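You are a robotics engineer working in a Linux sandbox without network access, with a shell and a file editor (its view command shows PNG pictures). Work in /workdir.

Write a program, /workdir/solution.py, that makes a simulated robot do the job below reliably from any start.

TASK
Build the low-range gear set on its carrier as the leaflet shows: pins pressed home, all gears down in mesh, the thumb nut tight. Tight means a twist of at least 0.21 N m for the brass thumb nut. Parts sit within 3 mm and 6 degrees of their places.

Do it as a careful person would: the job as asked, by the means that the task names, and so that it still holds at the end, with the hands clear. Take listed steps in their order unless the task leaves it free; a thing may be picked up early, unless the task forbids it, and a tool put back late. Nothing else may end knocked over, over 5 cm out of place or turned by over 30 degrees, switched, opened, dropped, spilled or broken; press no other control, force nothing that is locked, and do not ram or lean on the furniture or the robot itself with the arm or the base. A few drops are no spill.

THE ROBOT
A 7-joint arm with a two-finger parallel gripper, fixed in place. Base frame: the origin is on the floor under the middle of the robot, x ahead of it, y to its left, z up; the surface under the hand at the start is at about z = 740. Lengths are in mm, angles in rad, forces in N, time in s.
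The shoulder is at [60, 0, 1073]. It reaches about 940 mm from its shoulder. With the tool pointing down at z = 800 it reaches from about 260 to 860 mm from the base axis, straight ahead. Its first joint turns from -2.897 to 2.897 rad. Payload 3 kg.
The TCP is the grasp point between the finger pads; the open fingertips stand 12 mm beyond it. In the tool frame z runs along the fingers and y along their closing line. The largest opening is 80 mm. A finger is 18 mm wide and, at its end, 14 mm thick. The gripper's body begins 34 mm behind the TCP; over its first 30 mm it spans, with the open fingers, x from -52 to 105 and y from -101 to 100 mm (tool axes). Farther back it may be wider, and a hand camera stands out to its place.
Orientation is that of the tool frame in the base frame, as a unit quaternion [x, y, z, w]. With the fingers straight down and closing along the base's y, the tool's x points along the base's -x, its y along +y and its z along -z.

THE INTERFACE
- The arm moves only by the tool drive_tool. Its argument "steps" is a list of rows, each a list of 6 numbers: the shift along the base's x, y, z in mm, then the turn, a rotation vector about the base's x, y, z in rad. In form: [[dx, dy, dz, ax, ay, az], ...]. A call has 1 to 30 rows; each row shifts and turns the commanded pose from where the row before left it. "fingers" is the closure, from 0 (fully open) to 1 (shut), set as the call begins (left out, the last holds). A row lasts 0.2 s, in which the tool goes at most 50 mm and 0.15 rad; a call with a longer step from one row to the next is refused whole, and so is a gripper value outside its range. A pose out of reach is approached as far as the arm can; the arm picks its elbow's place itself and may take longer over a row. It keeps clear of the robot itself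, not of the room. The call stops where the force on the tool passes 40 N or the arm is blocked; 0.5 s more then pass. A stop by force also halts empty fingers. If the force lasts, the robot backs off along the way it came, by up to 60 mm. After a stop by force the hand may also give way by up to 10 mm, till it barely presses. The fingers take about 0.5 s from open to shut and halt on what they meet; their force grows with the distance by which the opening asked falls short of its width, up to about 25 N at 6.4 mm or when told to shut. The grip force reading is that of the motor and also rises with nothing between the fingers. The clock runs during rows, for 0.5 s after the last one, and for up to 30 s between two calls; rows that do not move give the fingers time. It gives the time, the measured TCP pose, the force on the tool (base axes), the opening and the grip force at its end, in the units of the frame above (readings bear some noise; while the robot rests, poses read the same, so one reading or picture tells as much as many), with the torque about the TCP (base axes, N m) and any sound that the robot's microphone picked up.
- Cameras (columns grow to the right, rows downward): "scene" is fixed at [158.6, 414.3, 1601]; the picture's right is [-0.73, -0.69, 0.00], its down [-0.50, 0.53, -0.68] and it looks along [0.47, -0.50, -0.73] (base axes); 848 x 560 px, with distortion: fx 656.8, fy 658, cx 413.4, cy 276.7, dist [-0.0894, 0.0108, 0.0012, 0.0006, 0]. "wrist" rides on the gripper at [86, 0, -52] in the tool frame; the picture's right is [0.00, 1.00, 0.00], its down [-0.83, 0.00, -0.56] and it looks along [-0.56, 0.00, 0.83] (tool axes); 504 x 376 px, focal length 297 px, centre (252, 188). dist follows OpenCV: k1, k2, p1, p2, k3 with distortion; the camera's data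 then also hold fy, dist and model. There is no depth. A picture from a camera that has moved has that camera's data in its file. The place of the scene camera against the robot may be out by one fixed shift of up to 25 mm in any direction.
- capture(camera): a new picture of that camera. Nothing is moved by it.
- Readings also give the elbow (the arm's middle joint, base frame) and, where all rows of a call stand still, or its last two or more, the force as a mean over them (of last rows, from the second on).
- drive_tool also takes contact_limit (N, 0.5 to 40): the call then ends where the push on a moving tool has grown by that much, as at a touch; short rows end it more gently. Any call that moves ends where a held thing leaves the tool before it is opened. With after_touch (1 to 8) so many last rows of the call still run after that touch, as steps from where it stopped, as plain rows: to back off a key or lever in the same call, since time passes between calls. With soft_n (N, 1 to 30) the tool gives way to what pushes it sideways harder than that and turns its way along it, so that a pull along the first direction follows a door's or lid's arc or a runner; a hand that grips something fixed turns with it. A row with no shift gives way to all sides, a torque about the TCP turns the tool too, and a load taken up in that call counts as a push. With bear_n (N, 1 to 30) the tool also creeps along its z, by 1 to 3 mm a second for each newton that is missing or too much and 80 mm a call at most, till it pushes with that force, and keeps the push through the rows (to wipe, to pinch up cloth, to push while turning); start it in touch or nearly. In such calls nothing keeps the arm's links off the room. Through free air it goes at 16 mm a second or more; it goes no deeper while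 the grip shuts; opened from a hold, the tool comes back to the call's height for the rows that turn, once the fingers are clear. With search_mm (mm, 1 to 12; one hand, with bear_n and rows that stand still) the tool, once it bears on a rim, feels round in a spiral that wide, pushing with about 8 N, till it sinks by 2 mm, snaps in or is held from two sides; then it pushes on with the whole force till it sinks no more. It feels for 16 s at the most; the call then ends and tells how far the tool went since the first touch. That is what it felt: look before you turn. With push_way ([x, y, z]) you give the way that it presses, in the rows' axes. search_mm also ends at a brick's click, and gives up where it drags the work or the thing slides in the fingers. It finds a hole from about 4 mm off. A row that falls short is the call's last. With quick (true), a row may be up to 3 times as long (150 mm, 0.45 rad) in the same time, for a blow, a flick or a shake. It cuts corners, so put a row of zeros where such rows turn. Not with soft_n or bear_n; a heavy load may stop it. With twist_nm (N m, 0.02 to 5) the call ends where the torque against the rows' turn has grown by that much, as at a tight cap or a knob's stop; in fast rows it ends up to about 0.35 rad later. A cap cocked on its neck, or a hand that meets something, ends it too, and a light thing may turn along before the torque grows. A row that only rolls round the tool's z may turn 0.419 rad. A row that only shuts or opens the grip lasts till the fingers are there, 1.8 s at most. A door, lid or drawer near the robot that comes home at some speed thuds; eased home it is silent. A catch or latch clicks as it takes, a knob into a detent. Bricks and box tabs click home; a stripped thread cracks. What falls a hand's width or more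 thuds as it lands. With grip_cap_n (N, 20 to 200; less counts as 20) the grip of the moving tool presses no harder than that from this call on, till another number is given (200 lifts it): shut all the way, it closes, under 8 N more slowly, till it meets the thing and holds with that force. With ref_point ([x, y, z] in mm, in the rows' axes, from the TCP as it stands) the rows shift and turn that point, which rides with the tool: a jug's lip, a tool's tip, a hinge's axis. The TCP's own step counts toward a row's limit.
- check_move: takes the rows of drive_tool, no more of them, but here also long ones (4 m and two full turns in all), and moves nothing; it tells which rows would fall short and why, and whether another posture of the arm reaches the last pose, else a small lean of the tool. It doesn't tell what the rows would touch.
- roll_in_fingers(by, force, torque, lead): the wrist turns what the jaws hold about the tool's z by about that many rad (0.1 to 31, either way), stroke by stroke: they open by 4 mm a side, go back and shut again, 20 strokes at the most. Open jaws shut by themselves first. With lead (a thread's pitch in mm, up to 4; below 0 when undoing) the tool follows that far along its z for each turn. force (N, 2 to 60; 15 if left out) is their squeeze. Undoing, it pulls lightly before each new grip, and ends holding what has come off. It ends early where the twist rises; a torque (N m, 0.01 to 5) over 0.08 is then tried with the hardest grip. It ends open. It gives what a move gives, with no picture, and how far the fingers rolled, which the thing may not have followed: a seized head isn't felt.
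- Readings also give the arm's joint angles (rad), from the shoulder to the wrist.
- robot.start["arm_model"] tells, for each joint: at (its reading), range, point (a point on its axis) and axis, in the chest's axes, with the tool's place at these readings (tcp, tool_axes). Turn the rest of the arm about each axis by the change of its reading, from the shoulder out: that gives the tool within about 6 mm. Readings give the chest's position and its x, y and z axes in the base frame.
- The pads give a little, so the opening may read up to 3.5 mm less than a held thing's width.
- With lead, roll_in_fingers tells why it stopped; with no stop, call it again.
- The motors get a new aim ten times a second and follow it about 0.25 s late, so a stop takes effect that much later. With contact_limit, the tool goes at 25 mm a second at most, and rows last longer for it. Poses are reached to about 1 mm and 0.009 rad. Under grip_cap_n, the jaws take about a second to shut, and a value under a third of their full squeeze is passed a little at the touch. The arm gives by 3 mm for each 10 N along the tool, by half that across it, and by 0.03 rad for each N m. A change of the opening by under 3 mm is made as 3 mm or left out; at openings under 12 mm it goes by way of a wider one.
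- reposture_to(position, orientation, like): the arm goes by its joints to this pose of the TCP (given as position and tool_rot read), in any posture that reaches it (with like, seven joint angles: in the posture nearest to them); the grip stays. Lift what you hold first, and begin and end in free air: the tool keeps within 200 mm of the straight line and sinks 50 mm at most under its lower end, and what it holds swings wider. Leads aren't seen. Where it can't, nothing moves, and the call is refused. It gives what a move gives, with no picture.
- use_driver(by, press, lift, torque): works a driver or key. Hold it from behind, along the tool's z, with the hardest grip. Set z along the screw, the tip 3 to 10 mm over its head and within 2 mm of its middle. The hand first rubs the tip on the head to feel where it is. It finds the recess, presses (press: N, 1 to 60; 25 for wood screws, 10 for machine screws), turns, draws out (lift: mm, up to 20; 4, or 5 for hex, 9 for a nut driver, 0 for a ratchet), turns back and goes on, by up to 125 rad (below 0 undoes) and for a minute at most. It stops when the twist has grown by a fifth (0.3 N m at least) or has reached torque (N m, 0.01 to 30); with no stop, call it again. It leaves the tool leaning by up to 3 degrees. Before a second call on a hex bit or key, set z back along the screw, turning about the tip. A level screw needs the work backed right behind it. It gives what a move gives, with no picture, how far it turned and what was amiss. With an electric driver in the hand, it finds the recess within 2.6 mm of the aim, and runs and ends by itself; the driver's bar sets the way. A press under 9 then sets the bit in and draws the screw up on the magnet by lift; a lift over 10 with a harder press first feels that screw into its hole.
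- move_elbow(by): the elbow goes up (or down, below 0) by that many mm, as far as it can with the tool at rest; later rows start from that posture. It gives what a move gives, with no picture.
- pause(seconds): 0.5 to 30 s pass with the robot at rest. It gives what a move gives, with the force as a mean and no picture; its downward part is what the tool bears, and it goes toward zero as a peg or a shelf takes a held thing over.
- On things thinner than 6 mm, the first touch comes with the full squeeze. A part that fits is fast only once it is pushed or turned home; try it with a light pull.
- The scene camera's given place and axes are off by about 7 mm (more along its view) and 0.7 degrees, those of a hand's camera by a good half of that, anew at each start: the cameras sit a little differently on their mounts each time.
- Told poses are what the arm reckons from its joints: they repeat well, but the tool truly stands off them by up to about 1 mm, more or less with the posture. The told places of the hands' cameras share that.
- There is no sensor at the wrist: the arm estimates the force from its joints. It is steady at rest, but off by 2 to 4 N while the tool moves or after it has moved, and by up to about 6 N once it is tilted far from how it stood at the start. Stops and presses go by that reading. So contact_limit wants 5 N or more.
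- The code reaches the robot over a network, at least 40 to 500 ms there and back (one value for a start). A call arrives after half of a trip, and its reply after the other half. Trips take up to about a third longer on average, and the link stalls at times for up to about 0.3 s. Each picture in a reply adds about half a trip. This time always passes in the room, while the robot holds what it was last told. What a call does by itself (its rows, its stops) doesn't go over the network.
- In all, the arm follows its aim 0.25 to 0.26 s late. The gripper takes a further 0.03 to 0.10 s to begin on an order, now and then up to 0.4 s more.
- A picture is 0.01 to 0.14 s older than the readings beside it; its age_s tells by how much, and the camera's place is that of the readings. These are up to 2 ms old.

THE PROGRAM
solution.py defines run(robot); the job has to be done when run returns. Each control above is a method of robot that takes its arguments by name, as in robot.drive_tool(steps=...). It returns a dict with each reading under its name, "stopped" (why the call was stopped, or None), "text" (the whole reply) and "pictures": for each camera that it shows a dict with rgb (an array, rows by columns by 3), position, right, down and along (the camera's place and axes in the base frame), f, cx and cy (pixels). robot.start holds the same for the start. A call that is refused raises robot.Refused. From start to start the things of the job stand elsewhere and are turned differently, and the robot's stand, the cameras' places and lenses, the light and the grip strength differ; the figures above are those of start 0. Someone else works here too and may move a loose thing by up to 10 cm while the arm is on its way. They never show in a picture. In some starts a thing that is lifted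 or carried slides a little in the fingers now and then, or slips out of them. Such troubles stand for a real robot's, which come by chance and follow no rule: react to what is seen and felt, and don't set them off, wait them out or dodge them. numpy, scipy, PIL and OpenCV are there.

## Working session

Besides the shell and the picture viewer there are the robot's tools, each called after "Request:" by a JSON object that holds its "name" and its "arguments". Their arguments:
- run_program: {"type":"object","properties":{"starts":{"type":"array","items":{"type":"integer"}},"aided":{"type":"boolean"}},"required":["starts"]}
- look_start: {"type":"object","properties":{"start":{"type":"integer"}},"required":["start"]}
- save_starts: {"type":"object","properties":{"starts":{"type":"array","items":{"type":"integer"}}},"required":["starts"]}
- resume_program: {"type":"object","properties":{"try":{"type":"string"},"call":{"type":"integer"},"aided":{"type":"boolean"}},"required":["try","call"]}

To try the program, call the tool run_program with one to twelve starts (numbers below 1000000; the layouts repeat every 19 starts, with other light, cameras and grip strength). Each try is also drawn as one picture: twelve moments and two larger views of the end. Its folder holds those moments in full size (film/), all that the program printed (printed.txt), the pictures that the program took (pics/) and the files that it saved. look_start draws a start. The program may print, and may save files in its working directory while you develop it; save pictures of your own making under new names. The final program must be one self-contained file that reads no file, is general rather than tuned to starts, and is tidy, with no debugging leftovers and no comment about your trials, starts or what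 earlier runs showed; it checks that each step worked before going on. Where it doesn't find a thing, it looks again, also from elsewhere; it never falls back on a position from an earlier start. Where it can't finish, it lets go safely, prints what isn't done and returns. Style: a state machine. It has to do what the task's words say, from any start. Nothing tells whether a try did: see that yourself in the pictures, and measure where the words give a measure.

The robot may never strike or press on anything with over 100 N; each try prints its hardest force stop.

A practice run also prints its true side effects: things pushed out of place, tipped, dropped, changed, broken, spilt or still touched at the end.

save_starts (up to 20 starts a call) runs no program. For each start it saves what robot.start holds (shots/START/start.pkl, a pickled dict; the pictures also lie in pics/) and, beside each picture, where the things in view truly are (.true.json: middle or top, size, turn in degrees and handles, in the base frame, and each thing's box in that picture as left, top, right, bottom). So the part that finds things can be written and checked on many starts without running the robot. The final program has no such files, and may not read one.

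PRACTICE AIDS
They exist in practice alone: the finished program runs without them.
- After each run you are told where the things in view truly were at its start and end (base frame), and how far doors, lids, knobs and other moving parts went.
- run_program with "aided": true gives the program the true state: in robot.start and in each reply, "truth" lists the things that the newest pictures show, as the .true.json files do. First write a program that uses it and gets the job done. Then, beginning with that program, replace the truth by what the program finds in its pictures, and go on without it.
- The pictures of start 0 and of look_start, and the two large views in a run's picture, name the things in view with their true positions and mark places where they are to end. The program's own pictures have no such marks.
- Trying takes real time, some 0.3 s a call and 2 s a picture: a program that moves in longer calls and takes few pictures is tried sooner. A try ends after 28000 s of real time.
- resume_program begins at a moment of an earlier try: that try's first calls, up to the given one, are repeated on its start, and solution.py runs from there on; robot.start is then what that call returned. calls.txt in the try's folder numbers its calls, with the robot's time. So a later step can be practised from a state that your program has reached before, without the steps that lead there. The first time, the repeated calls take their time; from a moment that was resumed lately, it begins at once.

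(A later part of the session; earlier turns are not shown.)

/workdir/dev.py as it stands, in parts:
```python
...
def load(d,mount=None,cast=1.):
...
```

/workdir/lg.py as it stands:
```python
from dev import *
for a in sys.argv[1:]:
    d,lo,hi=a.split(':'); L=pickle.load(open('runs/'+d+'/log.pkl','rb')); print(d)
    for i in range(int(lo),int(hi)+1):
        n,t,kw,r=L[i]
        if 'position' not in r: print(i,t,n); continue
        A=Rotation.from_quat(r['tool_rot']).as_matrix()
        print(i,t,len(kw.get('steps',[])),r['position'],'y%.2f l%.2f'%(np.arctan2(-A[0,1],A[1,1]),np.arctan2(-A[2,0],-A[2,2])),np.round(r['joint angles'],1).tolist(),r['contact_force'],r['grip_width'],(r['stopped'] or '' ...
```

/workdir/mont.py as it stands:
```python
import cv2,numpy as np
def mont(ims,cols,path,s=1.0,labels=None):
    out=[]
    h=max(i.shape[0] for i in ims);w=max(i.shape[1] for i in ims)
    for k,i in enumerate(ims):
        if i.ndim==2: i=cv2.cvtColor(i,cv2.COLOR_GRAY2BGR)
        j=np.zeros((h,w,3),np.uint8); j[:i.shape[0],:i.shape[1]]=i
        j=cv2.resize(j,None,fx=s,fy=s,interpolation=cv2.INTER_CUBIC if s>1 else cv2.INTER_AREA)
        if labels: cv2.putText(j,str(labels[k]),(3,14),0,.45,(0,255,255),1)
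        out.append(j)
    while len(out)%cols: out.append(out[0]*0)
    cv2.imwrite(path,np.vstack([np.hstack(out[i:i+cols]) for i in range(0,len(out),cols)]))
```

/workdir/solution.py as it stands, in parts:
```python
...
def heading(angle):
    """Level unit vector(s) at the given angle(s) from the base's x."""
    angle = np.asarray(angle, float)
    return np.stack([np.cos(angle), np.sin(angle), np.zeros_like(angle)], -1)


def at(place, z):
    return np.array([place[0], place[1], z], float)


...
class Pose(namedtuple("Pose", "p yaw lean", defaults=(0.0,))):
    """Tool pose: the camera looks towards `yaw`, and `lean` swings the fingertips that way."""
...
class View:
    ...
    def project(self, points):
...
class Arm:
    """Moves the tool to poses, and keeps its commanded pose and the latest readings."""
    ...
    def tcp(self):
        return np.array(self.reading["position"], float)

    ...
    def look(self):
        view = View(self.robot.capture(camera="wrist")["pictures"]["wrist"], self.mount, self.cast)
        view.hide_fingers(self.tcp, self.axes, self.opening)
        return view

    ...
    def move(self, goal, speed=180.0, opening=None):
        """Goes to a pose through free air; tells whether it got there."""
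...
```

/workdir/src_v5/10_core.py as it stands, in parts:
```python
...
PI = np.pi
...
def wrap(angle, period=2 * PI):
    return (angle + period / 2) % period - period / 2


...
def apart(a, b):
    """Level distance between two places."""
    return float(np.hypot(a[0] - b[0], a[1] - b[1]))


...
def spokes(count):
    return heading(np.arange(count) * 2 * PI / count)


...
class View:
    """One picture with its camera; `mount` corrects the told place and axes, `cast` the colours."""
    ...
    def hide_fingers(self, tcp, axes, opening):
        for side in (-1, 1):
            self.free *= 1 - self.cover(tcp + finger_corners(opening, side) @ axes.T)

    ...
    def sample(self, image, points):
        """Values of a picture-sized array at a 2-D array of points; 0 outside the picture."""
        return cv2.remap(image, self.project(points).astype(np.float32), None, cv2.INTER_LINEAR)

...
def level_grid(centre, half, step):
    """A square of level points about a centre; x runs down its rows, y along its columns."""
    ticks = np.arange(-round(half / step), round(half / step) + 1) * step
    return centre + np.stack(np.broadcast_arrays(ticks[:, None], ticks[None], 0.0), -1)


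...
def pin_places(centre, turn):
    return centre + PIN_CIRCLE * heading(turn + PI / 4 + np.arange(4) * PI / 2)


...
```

```bash
cd /workdir && cat > exp6.py <<'E'

np.set_printoptions(precision=2, suppress=True, linewidth=200)
def run(robot):
    arm = Arm(robot)
    c = np.array([609.7, -29.0, 780.0]) if arm.tcp[0] > 590 else np.array([559, 68, 780.])
    for k, yaw in enumerate((0.0, 1.5)):
        arm.move(Pose(at(c - 25 * heading(yaw), 880), yaw, 0.0), opening=80)
        arm.move(Pose(at(c - 35 * heading(yaw), 875), yaw, 0.3), opening=80)
        v = arm.look(); print(v.project(at(c, 810)))
E
cat src/*.py exp6.py > solution.py; python3 - <<'E'
import pickle
for s in (45,49):
    L=pickle.load(open(f'/workdir/runs/051_start{s}/log.pkl','rb'))
    print(L[520][3]['info'])
E
python3 lg.py 051_start49:508:545
```

```text
{'mount': array([-2.0722364 ,  0.71914803, -8.69910916, -2.02844472, -9.1953499 ,
       -1.05132931]), 'cast': array([1.0253617, 1.0266598, 0.9479784], dtype=float32), 'kind': 'ring gear', 'foot': array([406.65998076,  80.02027404, 740.        ]), 'hold': (array([ -0.49885398, -59.5       ,  16.16211184]), np.float64(-0.19634378920714668)), 'target': array([609.64264783, -28.89560831, 790.        ]), 'centre': array([609.64264783, -28.89560831, 780.        ]), 'turn': np.float64(0.000995277444023859), 'left': 3}
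{'mount': array([ 0.93919152, -1.2072837 , -0.68505114, -4.8905105 ,  5.75894025,
        0.16722171]), 'cast': array([0.9856192, 1.0073929, 1.006988 ], dtype=float32), 'kind': 'ring gear', 'foot': array([569.67790505, 257.69414522, 740.        ]), 'hold': None, 'target': array([559.02612027,  68.2758868 , 790.        ]), 'centre': array([559.02612027,  68.2758868 , 780.        ]), 'turn': np.float64(1.5712156327277544), 'left': 2}
051_start49
508 carry 2 [498.9, 67.0, 906.3] y1.56 l-0.00 [-1.5, 0.2, 1.6, 2.6, -0.3, 0.6, -1.2] [-0.3, -0.2, -5.2] 11.1   
509 align capture
510 align 4 [500.5, 69.3, 857.9] y1.56 l-0.00 [-1.0, 0.3, 1.1, 2.5, -0.5, 0.5, -1.0] [-0.9, 0.5, -6.4] 11.1   
511 fit 16 [499.7, 69.4, 820.1] y1.57 l-0.00 [-0.8, 0.4, 0.9, 2.5, -0.7, 0.5, -0.9] [0.8, -0.3, -6.1] 11.1  pop 
512 fit 2 [499.7, 69.4, 820.1] y1.57 l-0.00 [-0.8, 0.4, 0.9, 2.5, -0.7, 0.5, -0.9] [1.2, 0.7, -1.8] 20.0   
513 check_seat 4 [500.2, 69.0, 877.0] y1.57 l-0.00 [-1.1, 0.2, 1.2, 2.6, -0.4, 0.6, -1.1] [-0.8, 2.1, -1.4] 20.0   
514 check_seat 5 [617.8, 68.2, 876.9] y1.57 l-0.00 [-0.7, 0.5, 0.9, 2.1, -0.6, 0.8, -1.0] [0.8, -0.4, -1.3] 0.0   
515 check_seat 24 [618.2, 68.4, 821.7] y1.57 l-0.00 [-0.7, 0.6, 0.8, 2.1, -0.7, 0.7, -1.0] [1.6, 0.7, 1.1] 0.0   
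516 check_seat 4 [617.7, 68.3, 876.4] y1.57 l-0.00 [-0.8, 0.5, 0.9, 2.1, -0.6, 0.8, -1.0] [-1.2, 0.1, -2.3] 0.0   
517 check_seat 5 [500.1, 69.0, 877.7] y1.57 l-0.00 [-1.1, 0.2, 1.2, 2.6, -0.4, 0.6, -1.1] [-0.3, 0.2, -1.1] 0.0   
518 check_seat 25 [500.9, 69.0, 821.9] y1.57 l-0.00 [-0.8, 0.4, 0.9, 2.5, -0.7, 0.5, -0.9] [-2.3, 0.1, 2.9] 0.0   
519 check_seat 4 [500.9, 69.2, 877.4] y1.57 l-0.00 [-1.1, 0.2, 1.2, 2.6, -0.4, 0.6, -1.2] [-1.2, 0.6, -1.4] 0.0   
520 press_pins 7 [586.8, 96.3, 876.6] y0.78 l0.00 [-0.6, 0.4, 0.8, 2.3, -0.4, 0.7, -0.3] [0.4, -1.5, -1.9] 0.0   
521 press_pins 5 [587.5, 97.1, 840.4] y0.79 l0.00 [-0.6, 0.5, 0.7, 2.2, -0.5, 0.6, -0.2] [-0.5, -0.3, -0.2] 0.0   
522 press_pins 9 [587.2, 96.9, 834.6] y0.79 l0.00 [-0.6, 0.5, 0.7, 2.2, -0.6, 0.6, -0.2] [-6.3, -1.8, 17.5] 0.0   
523 press_pins 4 [586.8, 96.8, 876.5] y0.79 l0.00 [-0.6, 0.4, 0.8, 2.2, -0.4, 0.7, -0.3] [1.2, 1.3, -1.9] 0.0   
524 press_pins 21 [531.3, 39.2, 877.6] y-2.80 l-0.01 [-1.3, 0.6, 1.3, 2.4, -0.9, 0.8, -2.7] [0.4, 1.6, -1.7] 0.0   
525 press_pins 5 [530.6, 40.2, 839.4] y-2.80 l0.00 [-1.2, 0.7, 1.2, 2.4, -1.0, 0.7, -2.7] [1.6, 0.0, 0.1] 0.0   
526 press_pins 8 [530.2, 40.7, 834.7] y-2.80 l0.00 [-1.2, 0.7, 1.2, 2.4, -1.0, 0.7, -2.7] [-6.7, 0.1, 20.2] 0.0  snap 
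527 press_pins 4 [531.6, 40.4, 877.1] y-2.80 l0.00 [-1.3, 0.6, 1.3, 2.4, -0.9, 0.8, -2.8] [0.3, -1.3, -1.7] 0.0  pop 
528 press_pins 2 [531.6, 40.5, 877.1] y-2.80 l0.00 [-1.3, 0.6, 1.3, 2.4, -0.9, 0.8, -2.8] [0.3, -1.2, -1.6] 0.0   
529 press_pins 5 [531.4, 39.4, 840.0] y-2.80 l-0.00 [-1.2, 0.6, 1.2, 2.4, -1.0, 0.7, -2.7] [0.2, 1.1, -0.9] 0.0   
530 press_pins 9 [530.5, 39.9, 834.7] y-2.80 l-0.01 [-1.2, 0.6, 1.2, 2.4, -1.0, 0.7, -2.7] [-0.2, -2.1, 21.1] 0.0   
531 press_pins 4 [531.6, 40.0, 877.5] y-2.80 l-0.00 [-1.3, 0.6, 1.3, 2.4, -0.9, 0.8, -2.8] [0.5, 1.6, -2.2] 0.0   
532 press_pins 10 [530.8, 97.1, 876.9] y2.36 l-0.00 [-1.0, 0.4, 1.2, 2.4, -0.7, 0.7, -1.7] [-1.5, -1.0, -1.8] 0.0   
533 press_pins 5 [531.0, 96.7, 839.4] y2.36 l-0.00 [-0.9, 0.5, 1.0, 2.4, -0.8, 0.6, -1.6] [1.2, 1.4, -2.0] 0.0   
534 press_pins 8 [530.8, 95.9, 835.0] y2.36 l-0.00 [-0.9, 0.5, 1.0, 2.4, -0.8, 0.6, -1.6] [-4.2, 0.5, 19.3] 0.0   
535 press_pins 4 [530.2, 96.3, 876.6] y2.36 l-0.00 [-1.0, 0.4, 1.2, 2.4, -0.7, 0.7, -1.7] [-0.7, 0.1, -2.0] 0.0   
536 press_pins 24 [587.6, 40.3, 877.7] y-0.79 l-0.00 [-0.5, 0.3, 0.5, 2.3, -0.2, 0.6, 1.0] [0.0, 0.5, -1.8] 0.0   
537 press_pins 5 [587.3, 39.1, 839.9] y-0.78 l-0.00 [-0.4, 0.4, 0.5, 2.3, -0.3, 0.5, 1.1] [0.9, 1.3, -3.1] 0.0   
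538 press_pins 8 [587.9, 40.1, 834.6] y-0.78 l0.00 [-0.4, 0.4, 0.5, 2.3, -0.4, 0.5, 1.1] [-3.1, -3.6, 15.5] 0.0  pop, snap 
539 press_pins 4 [587.2, 40.1, 877.0] y-0.78 l-0.00 [-0.5, 0.3, 0.5, 2.3, -0.2, 0.6, 1.0] [-0.5, 1.6, -0.6] 0.0   
540 press_pins 2 [588.7, 40.5, 877.2] y-0.78 l-0.00 [-0.5, 0.3, 0.5, 2.3, -0.2, 0.6, 1.0] [-1.4, 0.5, -0.4] 0.0   
541 press_pins 5 [588.1, 39.5, 839.9] y-0.78 l-0.00 [-0.4, 0.4, 0.5, 2.3, -0.3, 0.5, 1.1] [-2.0, 2.2, -2.6] 0.0   
542 press_pins 9 [586.8, 40.1, 834.6] y-0.79 l0.00 [-0.4, 0.4, 0.5, 2.3, -0.3, 0.5, 1.1] [-3.8, 0.4, 16.4] 0.0   
543 press_pins 4 [588.1, 39.9, 876.9] y-0.79 l0.00 [-0.5, 0.3, 0.6, 2.3, -0.3, 0.6, 1.0] [-1.6, 0.2, -1.9] 0.0   
544 press_pins 13 [588.3, 97.5, 877.3] y0.79 l0.00 [-0.7, 0.4, 0.8, 2.2, -0.5, 0.7, -0.3] [0.2, 0.0, -2.1] 0.0   
545 press_pins 5 [588.3, 97.0, 839.5] y0.79 l0.00 [-0.6, 0.5, 0.7, 2.2, -0.6, 0.6, -0.2] [-0.6, 0.0, -1.2] 0.0   
```

Request:
{"name": "resume_program", "arguments": {"try": "051_start45", "call": 524, "aided": true}}

```text
start 45: the program ran to its end; ended at 934 s after 6 calls; force stops 0; side effects: none; picture: runs/052_start45/film.png
truly, at the start (base frame, mm): bronze bush middle [545.0, -340.0, 756.0], turned 102.0 degrees; planet gear middle [829.0, -362.0, 750.0], turned 32.0 degrees; bronze bush middle [474.0, -105.0, 756.0], turned -13.0 degrees; planet gear middle [806.0, -287.0, 750.0], turned -171.0 degrees; bronze bush middle [606.0, -200.0, 756.0], turned 14.0 degrees; planet gear middle [517.0, -452.0, 750.0], turned 175.0 degrees; bronze bush middle [459.0, -234.0, 756.0], turned -21.0 degrees; planet gear middle [660.0, -430.0, 750.0], turned -98.0 degrees; thrust bearing middle [553.0, 282.0, 745.0], turned -114.0 degrees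; sun gear middle [733.0, -63.0, 750.0], turned -164.0 degrees; ring gear middle [407.0, 78.0, 750.0], turned -93.0 degrees; carrier cross middle [411.0, 260.0, 752.0], turned 119.0 degrees; planet pin middle [713.0, -205.0, 770.0], turned -94.0 degrees; planet pin middle [709.0, -249.0, 770.0], turned -94.0 degrees; planet pin middle [706.0, -293.0, 770.0], turned -94.0 degrees; planet pin middle [703.0, -337.0, 770.0], turned -94.0 degrees
truly, at the end (base frame, mm): bronze bush middle [637.0, -59.0, 796.0], turned 91.0 degrees; planet gear middle [638.0, -2.0, 800.0], turned 54.0 degrees; bronze bush middle [582.0, -58.0, 796.0], turned -105.0 degrees; planet gear middle [582.0, -2.0, 800.0], turned -32.0 degrees; bronze bush middle [638.0, -2.0, 796.0], turned 94.0 degrees; planet gear middle [637.0, -60.0, 800.0], turned 179.0 degrees; bronze bush middle [582.0, -2.0, 796.0], turned 141.0 degrees; planet gear middle [582.0, -59.0, 800.0], turned -167.0 degrees; thrust bearing middle [610.0, -30.0, 785.0], turned -140.0 degrees; sun gear middle [610.0, -30.0, 800.0], turned 32.0 degrees; ring gear middle [611.0, -31.0, 800.0], turned -102.0 degrees; carrier cross middle [411.0, 260.0, 752.0], turned 119.0 degrees; planet pin middle [637.0, -59.0, 796.0], turned -101.0 degrees; planet pin middle [638.0, -2.0, 796.0], turned -30.0 degrees; planet pin middle [582.0, -2.0, 796.0], turned 78.0 degrees; planet pin middle [582.0, -58.0, 796.0], turned -169.0 degrees
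[251.1  211.98]
[251.89 208.5 ]
```

```bash
cd /workdir && ls runs/052_start45/pics; python3 - <<'E'
import cv2,glob,numpy as np
f=sorted(glob.glob('/workdir/runs/052_start45/pics/*wrist.png'))
im=[cv2.resize(cv2.imread(x)[30:376,60:450],None,fx=2.4,fy=2.4,interpolation=cv2.INTER_CUBIC) for x in f[-2:]]
cv2.imwrite('/workdir/v_ring.png',np.hstack(im))
E
```

```text
583_wrist.json
583_wrist.png
586_wrist.json
586_wrist.png
```

View /workdir/v_ring.png

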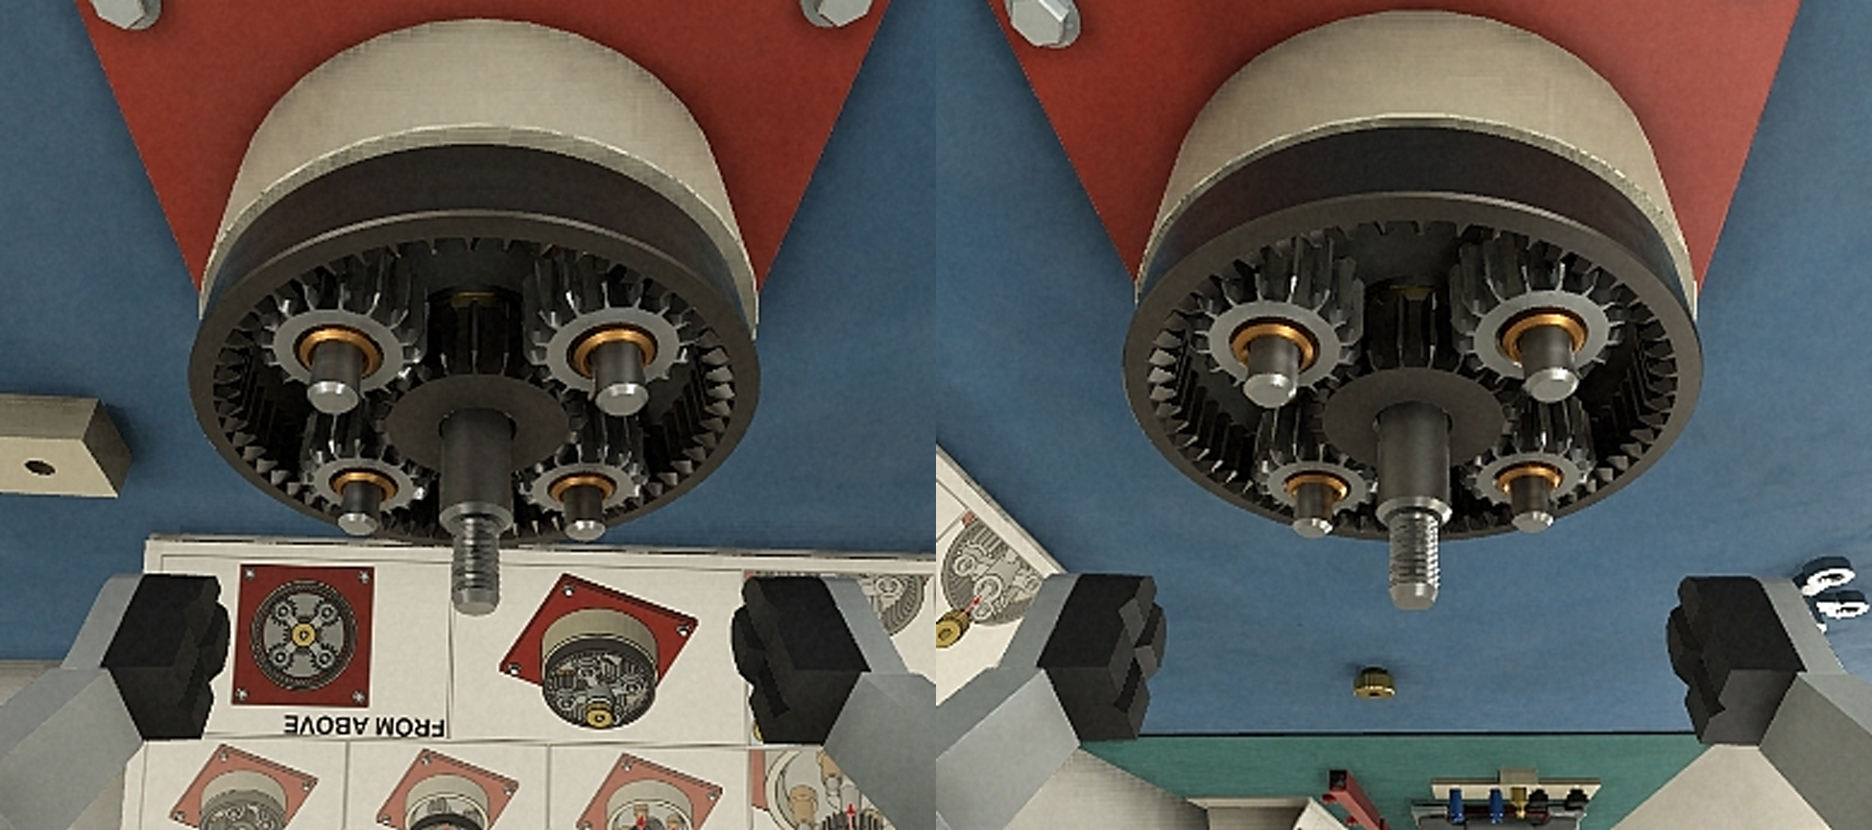

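```bash
cd /workdir && cat > t32.py <<'E'
from dev import *
import glob
for d in sorted(glob.glob('runs/0[0-2]*_start*')):
    try: L=pickle.load(open(d+'/log.pkl','rb'))
    except Exception: continue
    out={}
    for i,(n,t,kw,r) in enumerate(L):
        T=r.get('truth') or []
        if n!='capture': continue
        P=[x for x in T if x['name']=='planet gear' and abs(x['centre'][2]-800)<1.5]
        if len(P)<4: continue
        S=[x for x in T if x['name']=='sun gear']; R=[x for x in T if x['name']=='ring gear' and abs(x['centre'][2]-800)<1.5]
        if not S: continue
        c=np.array(S[0]['centre'])
        P.sort(key=lambda x:np.arctan2(*(np.array(x['centre'])-c)[1::-1]))
        k='after' if R else 'before'
        if k=='after' and k in out: continue
        s=S[0]['turn']
        out[k]=(i,[round((16*x['turn']+24*s)/360%1,2) for x in P], [round((16*x['turn']-56*R[0]['turn'])/360%1,2) for x in P] if R else '')
    if out: print(d,out,[r.get('heard') for n,t,kw,r in L[out.get('before',[0])[0]:out.get('after',[0])[0]] if r.get('heard')])
print(T[:1] if T else [x[3]['truth'][:1] for x in L if x[3].get('truth')][:1])
E
python3 t32.py
```

```text
Traceback (most recent call last):
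  File "/workdir/t32.py", line 7, in <module>
    for i,(n,t,kw,r) in enumerate(L):
          ^^^^^^^^^^
ValueError: not enough values to unpack (expected 4, got 2)
```

Request:
{"name": "resume_program", "arguments": {"try": "051_start49", "call": 519, "aided": true}}

```text
start 49: the program ran to its end; ended at 1105 s after 6 calls; force stops 0; side effects: none; picture: runs/053_start49/film.png
truly, at the start (base frame, mm): bronze bush middle [436.0, -7.0, 756.0], turned 11.0 degrees; planet gear middle [559.0, -107.0, 750.0], turned -125.0 degrees; bronze bush middle [668.0, -215.0, 756.0], turned 150.0 degrees; planet gear middle [447.0, -130.0, 750.0], turned -159.0 degrees; bronze bush middle [568.0, -201.0, 756.0], turned 146.0 degrees; planet gear middle [650.0, -304.0, 750.0], turned -126.0 degrees; bronze bush middle [717.0, 36.0, 756.0], turned -86.0 degrees; planet gear middle [466.0, -255.0, 750.0], turned 98.0 degrees; thrust bearing middle [697.0, 280.0, 745.0], turned -126.0 degrees; sun gear middle [617.0, 476.0, 750.0], turned -165.0 degrees; ring gear middle [571.0, 259.0, 750.0], turned 22.0 degrees; carrier cross middle [385.0, 287.0, 752.0], turned 69.0 degrees; planet pin middle [722.0, -96.0, 770.0], turned -86.0 degrees; planet pin middle [725.0, -140.0, 770.0], turned -86.0 degrees; planet pin middle [728.0, -184.0, 770.0], turned -86.0 degrees; planet pin middle [731.0, -228.0, 770.0], turned -86.0 degrees
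truly, at the end (base frame, mm): bronze bush middle [588.0, 42.0, 796.0], turned -37.0 degrees; planet gear middle [532.0, 98.0, 800.0], turned 37.0 degrees; bronze bush middle [532.0, 41.0, 796.0], turned 14.0 degrees; planet gear middle [588.0, 98.0, 800.0], turned -98.0 degrees; bronze bush middle [588.0, 98.0, 796.0], turned -146.0 degrees; planet gear middle [588.0, 41.0, 800.0], turned -146.0 degrees; bronze bush middle [532.0, 98.0, 796.0], turned 50.0 degrees; planet gear middle [533.0, 41.0, 800.0], turned 69.0 degrees; thrust bearing middle [560.0, 70.0, 785.0], turned -59.0 degrees; sun gear middle [560.0, 70.0, 800.0], turned -108.0 degrees; ring gear middle [559.0, 70.0, 800.0], turned 84.0 degrees; carrier cross middle [385.0, 287.0, 752.0], turned 69.0 degrees; planet pin middle [532.0, 98.0, 796.0], turned 60.0 degrees; planet pin middle [532.0, 41.0, 796.0], turned 146.0 degrees; planet pin middle [588.0, 42.0, 796.0], turned -101.0 degrees; planet pin middle [588.0, 98.0, 796.0], turned -11.0 degrees
[251.08 212.24]
[245.74 213.03]
```

```bash
cd /workdir && sed -i 's/^    out={}$/    out={}\n    if len(L[0])!=4: continue/' t32.py && python3 t32.py
```

```text
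Traceback (most recent call last):
  File "/workdir/t32.py", line 19, in <module>
    s=S[0]['turn']
      ~~~~^^^^^^^^
KeyError: 'turn'
```

```bash
cd /workdir && python3 - <<'E'
import pickle
L=pickle.load(open('runs/029_start3/log.pkl','rb'))
print([x[3]['truth'][:2] for x in L if x[3].get('truth')][-1:])
E
sed -i "s/\['turn'\]/['yaw']/g" t32.py; python3 t32.py
```

```text
[[{'name': 'bronze bush', 'centre': [638.0, -8.0, 796.0], 'size': [22.0, 22.0, 32.0], 'yaw': -69.0, 'tilt': 0, 'foot_top_z': [780.0, 812.0]}, {'name': 'planet gear', 'centre': [638.0, -9.0, 800.0], 'size': [36.0, 36.0, 20.0], 'yaw': 142.0, 'tilt': 0, 'foot_top_z': [790.0, 810.0]}]]
runs/009_start0 {'before': (275, [0.42, 0.47, 0.33, 0.56], ''), 'after': (279, [0.56, 0.51, 0.51, 0.56], [0.51, 0.47, 0.47, 0.51])} []
runs/009_start2 {'before': (268, [0.49, 0.49, 0.44, 0.67], ''), 'after': (272, [0.31, 0.49, 0.58, 0.8], [0.44, 0.62, 0.71, 0.93])} []
runs/011_start1 {'before': (483, [0.62, 0.71, 0.31, 0.49], '')} []
runs/011_start11 {'before': (355, [0.67, 0.64, 0.56, 0.49], ''), 'after': (359, [0.67, 0.56, 0.47, 0.67], [0.6, 0.49, 0.4, 0.6])} []
runs/011_start14 {'before': (368, [0.38, 0.47, 0.67, 0.49], ''), 'after': (372, [0.22, 0.31, 0.47, 0.51], [0.42, 0.51, 0.67, 0.71])} []
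runs/011_start4 {'before': (489, [0.38, 0.47, 0.51, 0.38], '')} []
runs/011_start6 {'before': (411, [0.42, 0.56, 0.53, 0.69], ''), 'after': (415, [0.44, 0.58, 0.64, 0.62], [0.38, 0.51, 0.58, 0.56])} []
runs/011_start8 {'before': (445, [0.69, 0.64, 0.29, 0.42], ''), 'after': (449, [0.73, 0.64, 0.2, 0.33], [0.33, 0.24, 0.8, 0.93])} ['pop']
runs/012_start14 {'before': (423, [0.44, 0.53, 0.69, 0.56], ''), 'after': (439, [0.33, 0.33, 0.53, 0.58], [0.47, 0.47, 0.67, 0.71])} []
runs/012_start4 {'before': (404, [0.31, 0.44, 0.62, 0.36], ''), 'after': (420, [0.24, 0.33, 0.73, 0.73], [0.64, 0.73, 0.13, 0.13])} []
runs/016_start1 {'before': (324, [0.69, 0.6, 0.31, 0.53], ''), 'after': (355, [0.73, 0.73, 0.27, 0.36], [0.18, 0.18, 0.71, 0.8])} ['pop', 'snap']
runs/016_start8 {'before': (410, [0.76, 0.73, 0.24, 0.6], '')} []
runs/016_start9 {'before': (372, [0.27, 0.33, 0.42, 0.53], ''), 'after': (385, [0.27, 0.29, 0.51, 0.58], [0.49, 0.51, 0.73, 0.8])} []
runs/025_start10 {'before': (345, [0.42, 0.56, 0.56, 0.4], ''), 'after': (360, [0.4, 0.58, 0.62, 0.47], [0.44, 0.62, 0.67, 0.51])} []
runs/025_start13 {'before': (345, [0.29, 0.36, 0.56, 0.71], ''), 'after': (358, [0.71, 0.42, 0.44, 0.64], [0.71, 0.42, 0.44, 0.64])} []
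runs/025_start15 {'before': (406, [0.44, 0.58, 0.47, 0.53], ''), 'after': (428, [0.4, 0.49, 0.6, 0.53], [0.4, 0.49, 0.6, 0.53])} []
runs/025_start16 {'before': (377, [0.38, 0.51, 0.22, 0.51], ''), 'after': (396, [0.58, 0.53, 0.47, 0.58], [0.47, 0.42, 0.36, 0.47])} []
runs/025_start17 {'before': (305, [0.27, 0.38, 0.76, 0.47], ''), 'after': (335, [0.38, 0.4, 0.6, 0.62], [0.4, 0.42, 0.62, 0.64])} ['pop, pop', 'snap', 'snap']
runs/025_start18 {'before': (465, [0.42, 0.4, 0.38, 0.27], ''), 'after': (478, [0.38, 0.4, 0.38, 0.36], [0.51, 0.53, 0.51, 0.49])} []
runs/025_start7 {'before': (344, [0.42, 0.53, 0.47, 0.58], ''), 'after': (376, [0.27, 0.29, 0.76, 0.78], [0.78, 0.8, 0.27, 0.29])} ['pop, pop', 'snap', 'snap']
runs/029_start12 {'before': (537, [0.6, 0.4, 0.38, 0.49], ''), 'after': (549, [0.69, 0.58, 0.6, 0.62], [0.38, 0.27, 0.29, 0.31])} []
runs/029_start17 {'before': (486, [0.58, 0.71, 0.47, 0.36], ''), 'after': (523, [0.64, 0.69, 0.71, 0.2], [0.24, 0.29, 0.31, 0.8])} ['pop', 'snap', 'pop, pop', 'snap', 'snap', 'pop, pop', 'snap']
runs/029_start3 {'before': (442, [0.24, 0.29, 0.67, 0.58], ''), 'after': (454, [0.42, 0.38, 0.58, 0.67], [0.4, 0.36, 0.56, 0.64])} []
runs/029_start5 {'before': (435, [0.64, 0.53, 0.64, 0.38], ''), 'after': (496, [0.71, 0.73, 0.29, 0.33], [0.22, 0.24, 0.8, 0.84])} ['pop', 'pop', 'snap', 'snap']
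[{'name': 'planet gear', 'centre': [492.0, 482.0, 800.0], 'size': [36.0, 36.0, 20.0], 'yaw': 147.0, 'tilt': 0, 'foot_top_z': [790.0, 810.0]}]
```

```bash
cd /workdir && cat dev.py | head -30; grep -n "def refine" -A32 src/20_see.py; cat > t33.py <<'E'
from dev import *
import glob
def views_of(d):
    L=pickle.load(open(d+'/log.pkl','rb'))
    if len(L[0])!=4: return
    last=None
    for i,(n,t,kw,r) in enumerate(L):
        if 'tool_rot' in r: last=r
        if n=='capture' and 'wrist' in r['pictures'] and r['info'].get('centre') is not None:
            yield i,t,r,last
def mk(r,last):
    p=dict(r['pictures']['wrist']); p['rgb']=cv2.imdecode(p['rgb'],1)
    v=View(p,r['info']['mount'],r['info'].get('cast',1.0)); v.hide_fingers(np.array(last['position']),Rotation.from_quat(last['tool_rot']).as_matrix(),last['grip_width']); return v
if __name__=='__main__':
    rows=[]
    for d in ('runs/029_start3','runs/029_start5','runs/051_start45'):
        V=list(views_of(d))
        s=[k for k,x in enumerate(V) if x[1]=='sight' and x[2]['info']['kind']=='ring gear'][0]
        v=mk(*V[s][2:]); g=level_grid(at(V[s+1][2]['info']['foot'],757),75,0.3)
        ims=[v.sample(v.rgb,g)]
        for k in (s-1,[k for k,x in enumerate(V) if k>s and x[1]=='record'][:1] or [s-2]):
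            k=np.ravel(k)[0]; v=mk(*V[k][2:]); ims.append(v.sample(v.rgb,level_grid(at(V[k][2]['info']['centre'],810),75,0.3)))
        rows.append(np.hstack(ims))
    cv2.imwrite('v_ph.png',(255*(np.vstack(rows)[...,::-1].clip(0,255)/255)**0.7))
E
python3 t33.py
```

```text
import glob,pickle,time,sys
from mont import mont
for _f in sorted(glob.glob('/workdir/src/*.py')): exec(compile(open(_f).read(),_f,'exec'))
np.set_printoptions(precision=2,suppress=True,linewidth=170)
KN={k.name:k for k in BUILD_ORDER}
TN={'pin':'planet pin','bush':'bronze bush','thumb nut':'brass thumb nut'}
def load(d,mount=None,cast=1.):
    L=pickle.load(open(d+'/log.pkl','rb')); out=[]; st=None; auto=mount is None
    for i,(name,tag,kw,r) in enumerate(L):
        if 'position' in r: st=r
        inf=r.get('info') or {}
        if auto: mount,cast=L[-1][3]['info']['mount'],L[-1][3]['info']['cast']
        for c,p in r['pictures'].items():
            v=View({**p,'rgb':cv2.imdecode(p['rgb'],1)},mount if c=='wrist' else None,cast if c=='wrist' else 1.); v.cam=c; v.tag=tag; v.truth=r.get('truth'); v.st=st; v.i=i; v.info=inf; v.kind=KN.get(inf.get('kind'))
            v.tcp=np.array(st['position']); v.tool=Rotation.from_quat(st['tool_rot']).as_matrix()
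            if c=='wrist': v.hide_fingers(v.tcp,v.tool,st['grip_width'])
            out.append(v)
    return out
def bgr(v): return v.rgb[...,::-1].clip(0,255).astype(np.uint8).copy()
def dots(im,v,X,s=1,col=(0,255,0)):
    for u in v.project(np.reshape(X,(-1,3))): cv2.circle(im,tuple(((u+.5)*s-.5).round().astype(int).tolist()),1 if s>1 else 0,col,-1)
def drawmap(B,g=None,c=None,half=300,s=.8):
    c=B.centre if c is None else c; grid=level_grid(at(c,740),half,1/s); im=np.full(grid.shape,255,np.uint8)
    for b in B.obstacles(): im[b.beside(grid)<0]=(200,200,200) if b.wedge else (0,0,0) if b.top>2000 else (255-int(2*(b.top-740)),120,60)
    if g:
        for P,col in((HAND[HAND[:,2]>-60],(0,0,255)),(np.vstack([(FINGER+[0,g.opening/2,0])*[1,s,1] for s in(-1,1)]),(0,160,0))):
            for q in g.pinch.pose.p+P@g.pinch.pose.axes.T: cv2.circle(im,tuple(((q-grid[0,0])[1::-1]*s).astype(int).tolist()),0,col,-1)
    return im[::-1,::-1].copy()
NT={TN.get(k.name,k.name):k for k in BUILD_ORDER}
def bench_of(inf):
353:def refine(view, part):
354-    """Fits a part's place to its edges in a close view."""
355-    def model(values):
356-        return [(view, edge) for edge in face_edges(view, part.kind, at(values, part.foot[2]), values[2])]
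357-
358-    values, share = fit_edges(model, np.r_[part.foot[:2], part.turn], (5, 3, 2), spread=[3, 3, 0.05])
359-    if share > 0.4 and apart(values, part.foot) < 4:
360-        part.foot, part.turn = at(values, part.foot[2]), values[2]
361-
362-
363-class Relief:
364-    """The heights of the known things round a place, on a grid of 1 mm."""
365-
366-    def __init__(self, obstacles, place, half):
367-        self.grid = level_grid(at(place, 0), half, 1.0)
368-        self.heights = np.max([block.height(self.grid) for block in obstacles], 0).astype(np.float32)
369-
370-    def cells(self, points):
371-        index = np.clip(points[..., :2] - self.grid[0, 0, :2] + 0.5, 0, len(self.grid) - 1).astype(int)
372-        return index[..., 0], index[..., 1]
373-
374-    def shadow(self, eye):
375-        """The heights under which a point is hidden from an eye."""
376-        middle = (eye - self.grid[0, 0])[1::-1]
377-        shadow = self.heights
378-        for share in np.arange(0.02, 0.8, 0.01):
379-            on_the_way = cv2.warpAffine(self.heights, np.c_[(1 - share) * np.eye(2), share * middle],
380-                                        shadow.shape, flags=cv2.WARP_INVERSE_MAP)
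381-            shadow = np.maximum(shadow, (on_the_way - share * eye[2]) / (1 - share))
382-        return shadow
383-
384-
385-def fit_standing_pin(views, relief):[ WARN:0@0.768] global loadsave.cpp:1063 imwrite_ Unsupported depth image for selected encoder is fallbacked to CV_8U.
```

View /workdir/v_ph.png

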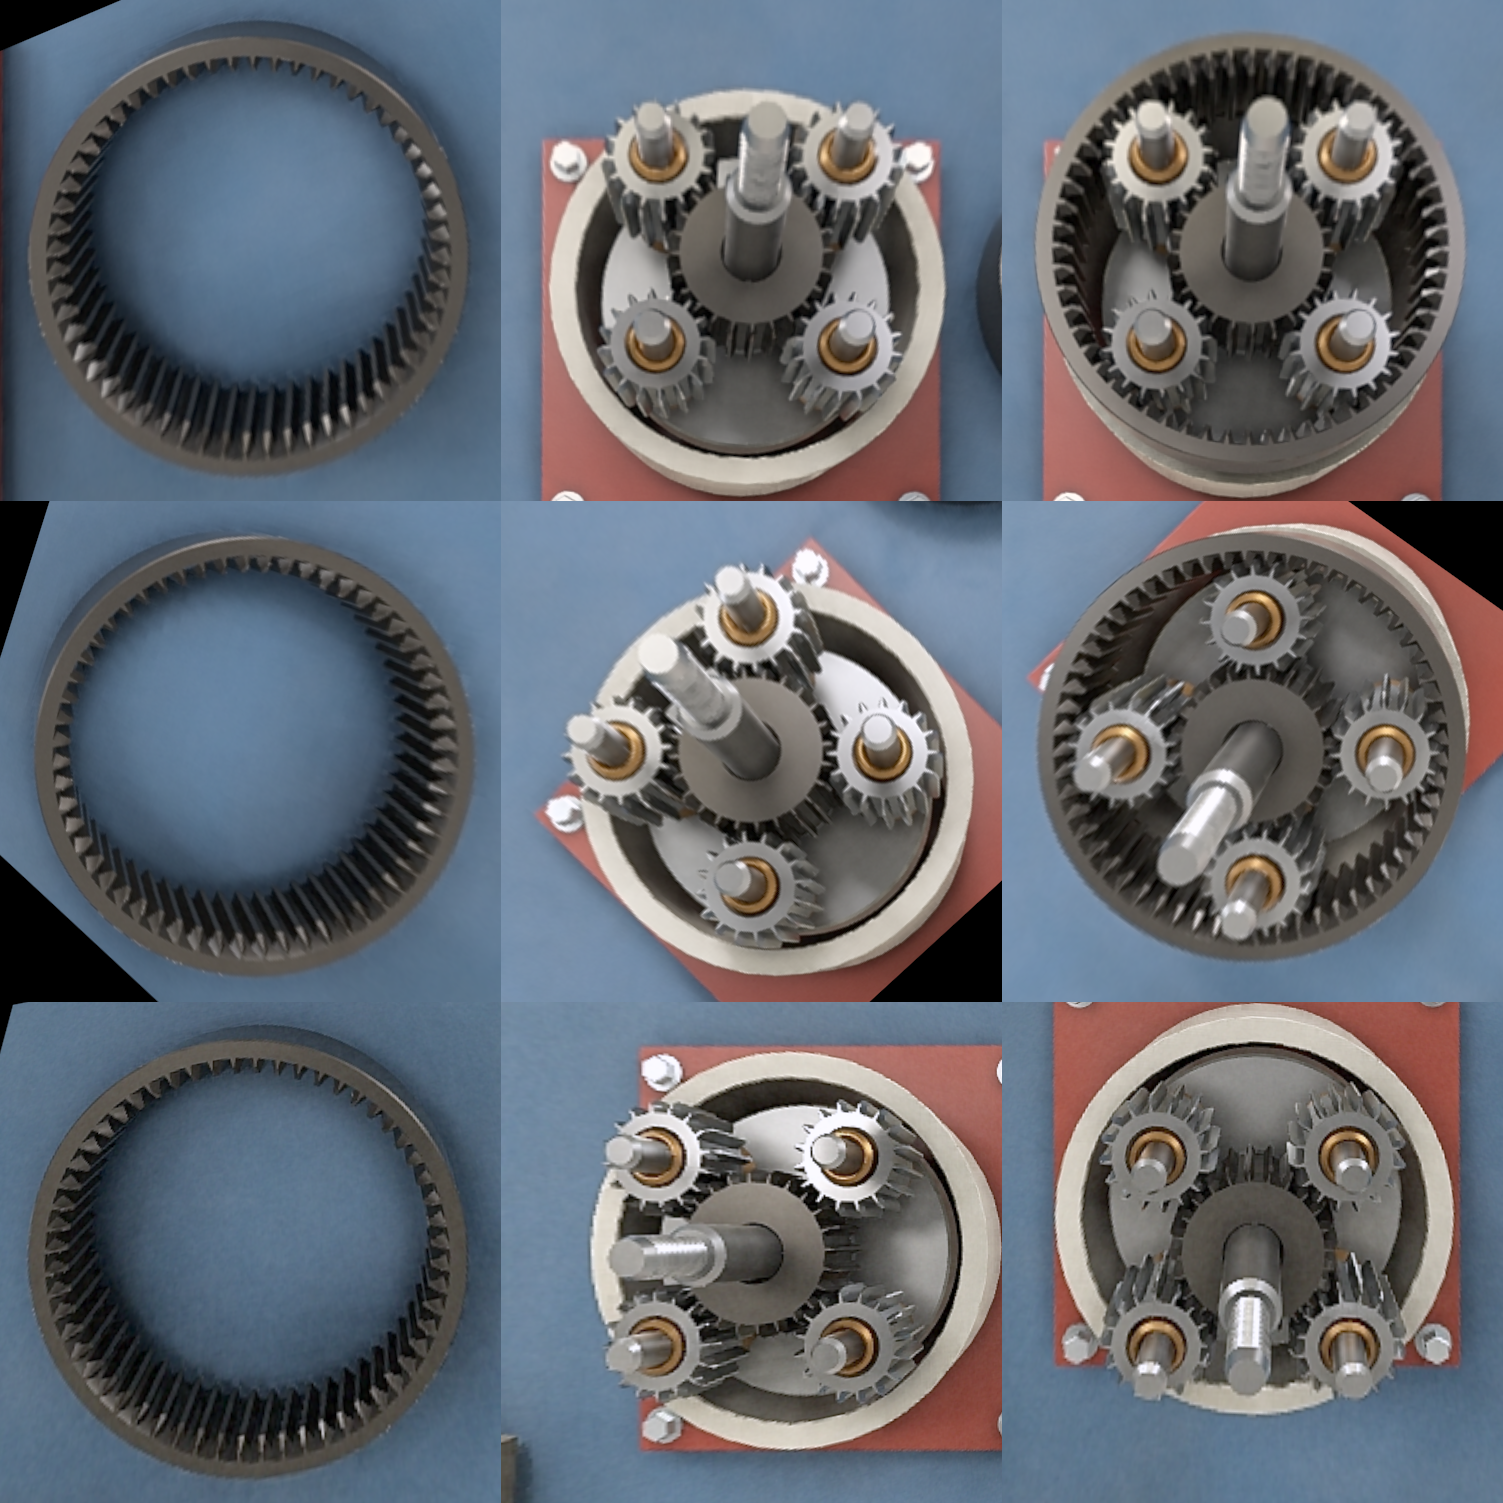

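```bash
cd /workdir && cat > t34.py <<'E'
from t33 import *
def phase(views, centre, radii, z, n):
    count=8*n; pts=at(centre,z)+np.array(radii)[:,None,None]*spokes(count); tot=0
    for v in views:
        light=v.sample(np.log(v.rgb.mean(2)+15),pts); seen=v.sample(v.free,pts)>0.99
        light=light-gaussian_filter1d(light,6,axis=1,mode='wrap')
        tot+=(np.tanh(light/0.3)*seen*np.exp(2j*PI*np.arange(count)/8)).mean()
    return np.angle(tot)/2/PI, abs(tot)/len(views)
E={}
for d in sorted(glob.glob('runs/0[0-2]*_start*')):
    try: V=list(views_of(d))
    except Exception: continue
    grp=[]
    for k,(i,t,r,last) in enumerate(V):
        T=r.get('truth') or []
        if t=='sight' and r['info']['kind']=='ring gear' and k+1<len(V):
            R=[x for x in T if x['name']=='ring gear']
            if R and apart(R[0]['centre'],V[k+1][2]['info']['foot'])<5:
                for rad in ((58,57.5,57),(57,56.5,56),(58.5,58)):
                  for z in (760,759):
                    p,a=phase([mk(r,last)],V[k+1][2]['info']['foot'],rad,z,56); E.setdefault(('ringT',rad,z),[]).append((wrap(p-56*R[0]['yaw']/360,1),a))
        if t=='record' and k>=3 and all(x[1]=='record' for x in V[k-3:k+1]):
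            P=[x for x in T if x['name']=='planet gear' and abs(x['centre'][2]-800)<1.5]
            if len(P)<3: continue
            vs=[mk(*x[2:]) for x in V[k-3:k+1]]; c=r['info']['centre']
            for x in T:
                if abs(x['centre'][2]-800)>1.5: continue
                for z in (810,809):
                  if x['name']=='planet gear':
                    pl=min(pin_places(c,r['info']['turn']),key=lambda q:apart(q,x['centre']))
                    for rad in ((14.5,15,15.5),(15.5,16,16.5)):
                        p,a=phase(vs,pl,rad,z,16); E.setdefault(('planet',rad,z),[]).append((wrap(p-16*x['yaw']/360,1),a))
                  if x['name']=='sun gear':
                    for rad in ((22.5,23,23.5),(23.5,24,24.5)):
                        p,a=phase(vs,c,rad,z,24); E.setdefault(('sun',rad,z),[]).append((wrap(p-24*x['yaw']/360,1),a))
                  if x['name']=='ring gear':
                    for rad in ((58,57.5,57),(57,56.5,56)):
                        p,a=phase(vs,c,rad,z,56); E.setdefault(('ring',rad,z),[]).append((wrap(p-56*x['yaw']/360,1),a))
for k,v in sorted(E.items()):
    v=np.array(v); m=np.angle(np.exp(2j*PI*v[:,0]).mean())/2/PI; e=wrap(v[:,0]-m,1)
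    print(k,len(v),'mean %.3f sd %.3f max %.2f amp %.3f min %.3f'%(m,e.std(),np.abs(e).max(),v[:,1].mean(),v[:,1].min()))
E
python3 t34.py
```

```text
('planet', (14.5, 15, 15.5), 809) 60 mean 0.012 sd 0.035 max 0.09 amp 0.185 min 0.075
('planet', (14.5, 15, 15.5), 810) 60 mean 0.012 sd 0.032 max 0.08 amp 0.188 min 0.047
('planet', (15.5, 16, 16.5), 809) 60 mean 0.015 sd 0.036 max 0.09 amp 0.146 min 0.041
('planet', (15.5, 16, 16.5), 810) 60 mean 0.018 sd 0.033 max 0.08 amp 0.131 min 0.040
('ring', (57, 56.5, 56), 809) 8 mean -0.079 sd 0.129 max 0.30 amp 0.084 min 0.009
('ring', (57, 56.5, 56), 810) 8 mean 0.306 sd 0.221 max 0.38 amp 0.042 min 0.007
('ring', (58, 57.5, 57), 809) 8 mean -0.078 sd 0.146 max 0.34 amp 0.101 min 0.010
('ring', (58, 57.5, 57), 810) 8 mean -0.065 sd 0.160 max 0.39 amp 0.074 min 0.010
('ringT', (57, 56.5, 56), 759) 25 mean -0.019 sd 0.053 max 0.08 amp 0.235 min 0.186
('ringT', (57, 56.5, 56), 760) 25 mean -0.175 sd 0.104 max 0.27 amp 0.074 min 0.029
('ringT', (58, 57.5, 57), 759) 25 mean -0.011 sd 0.053 max 0.08 amp 0.201 min 0.159
('ringT', (58, 57.5, 57), 760) 25 mean -0.076 sd 0.074 max 0.13 amp 0.072 min 0.020
('ringT', (58.5, 58), 759) 25 mean 0.006 sd 0.052 max 0.10 amp 0.227 min 0.195
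('ringT', (58.5, 58), 760) 25 mean 0.004 sd 0.053 max 0.09 amp 0.148 min 0.111
('sun', (22.5, 23, 23.5), 809) 16 mean -0.009 sd 0.038 max 0.12 amp 0.166 min 0.034
('sun', (22.5, 23, 23.5), 810) 16 mean -0.005 sd 0.029 max 0.07 amp 0.154 min 0.038
('sun', (23.5, 24, 24.5), 809) 16 mean -0.003 sd 0.052 max 0.17 amp 0.087 min 0.025
('sun', (23.5, 24, 24.5), 810) 16 mean 0.001 sd 0.038 max 0.07 amp 0.082 min 0.020
```

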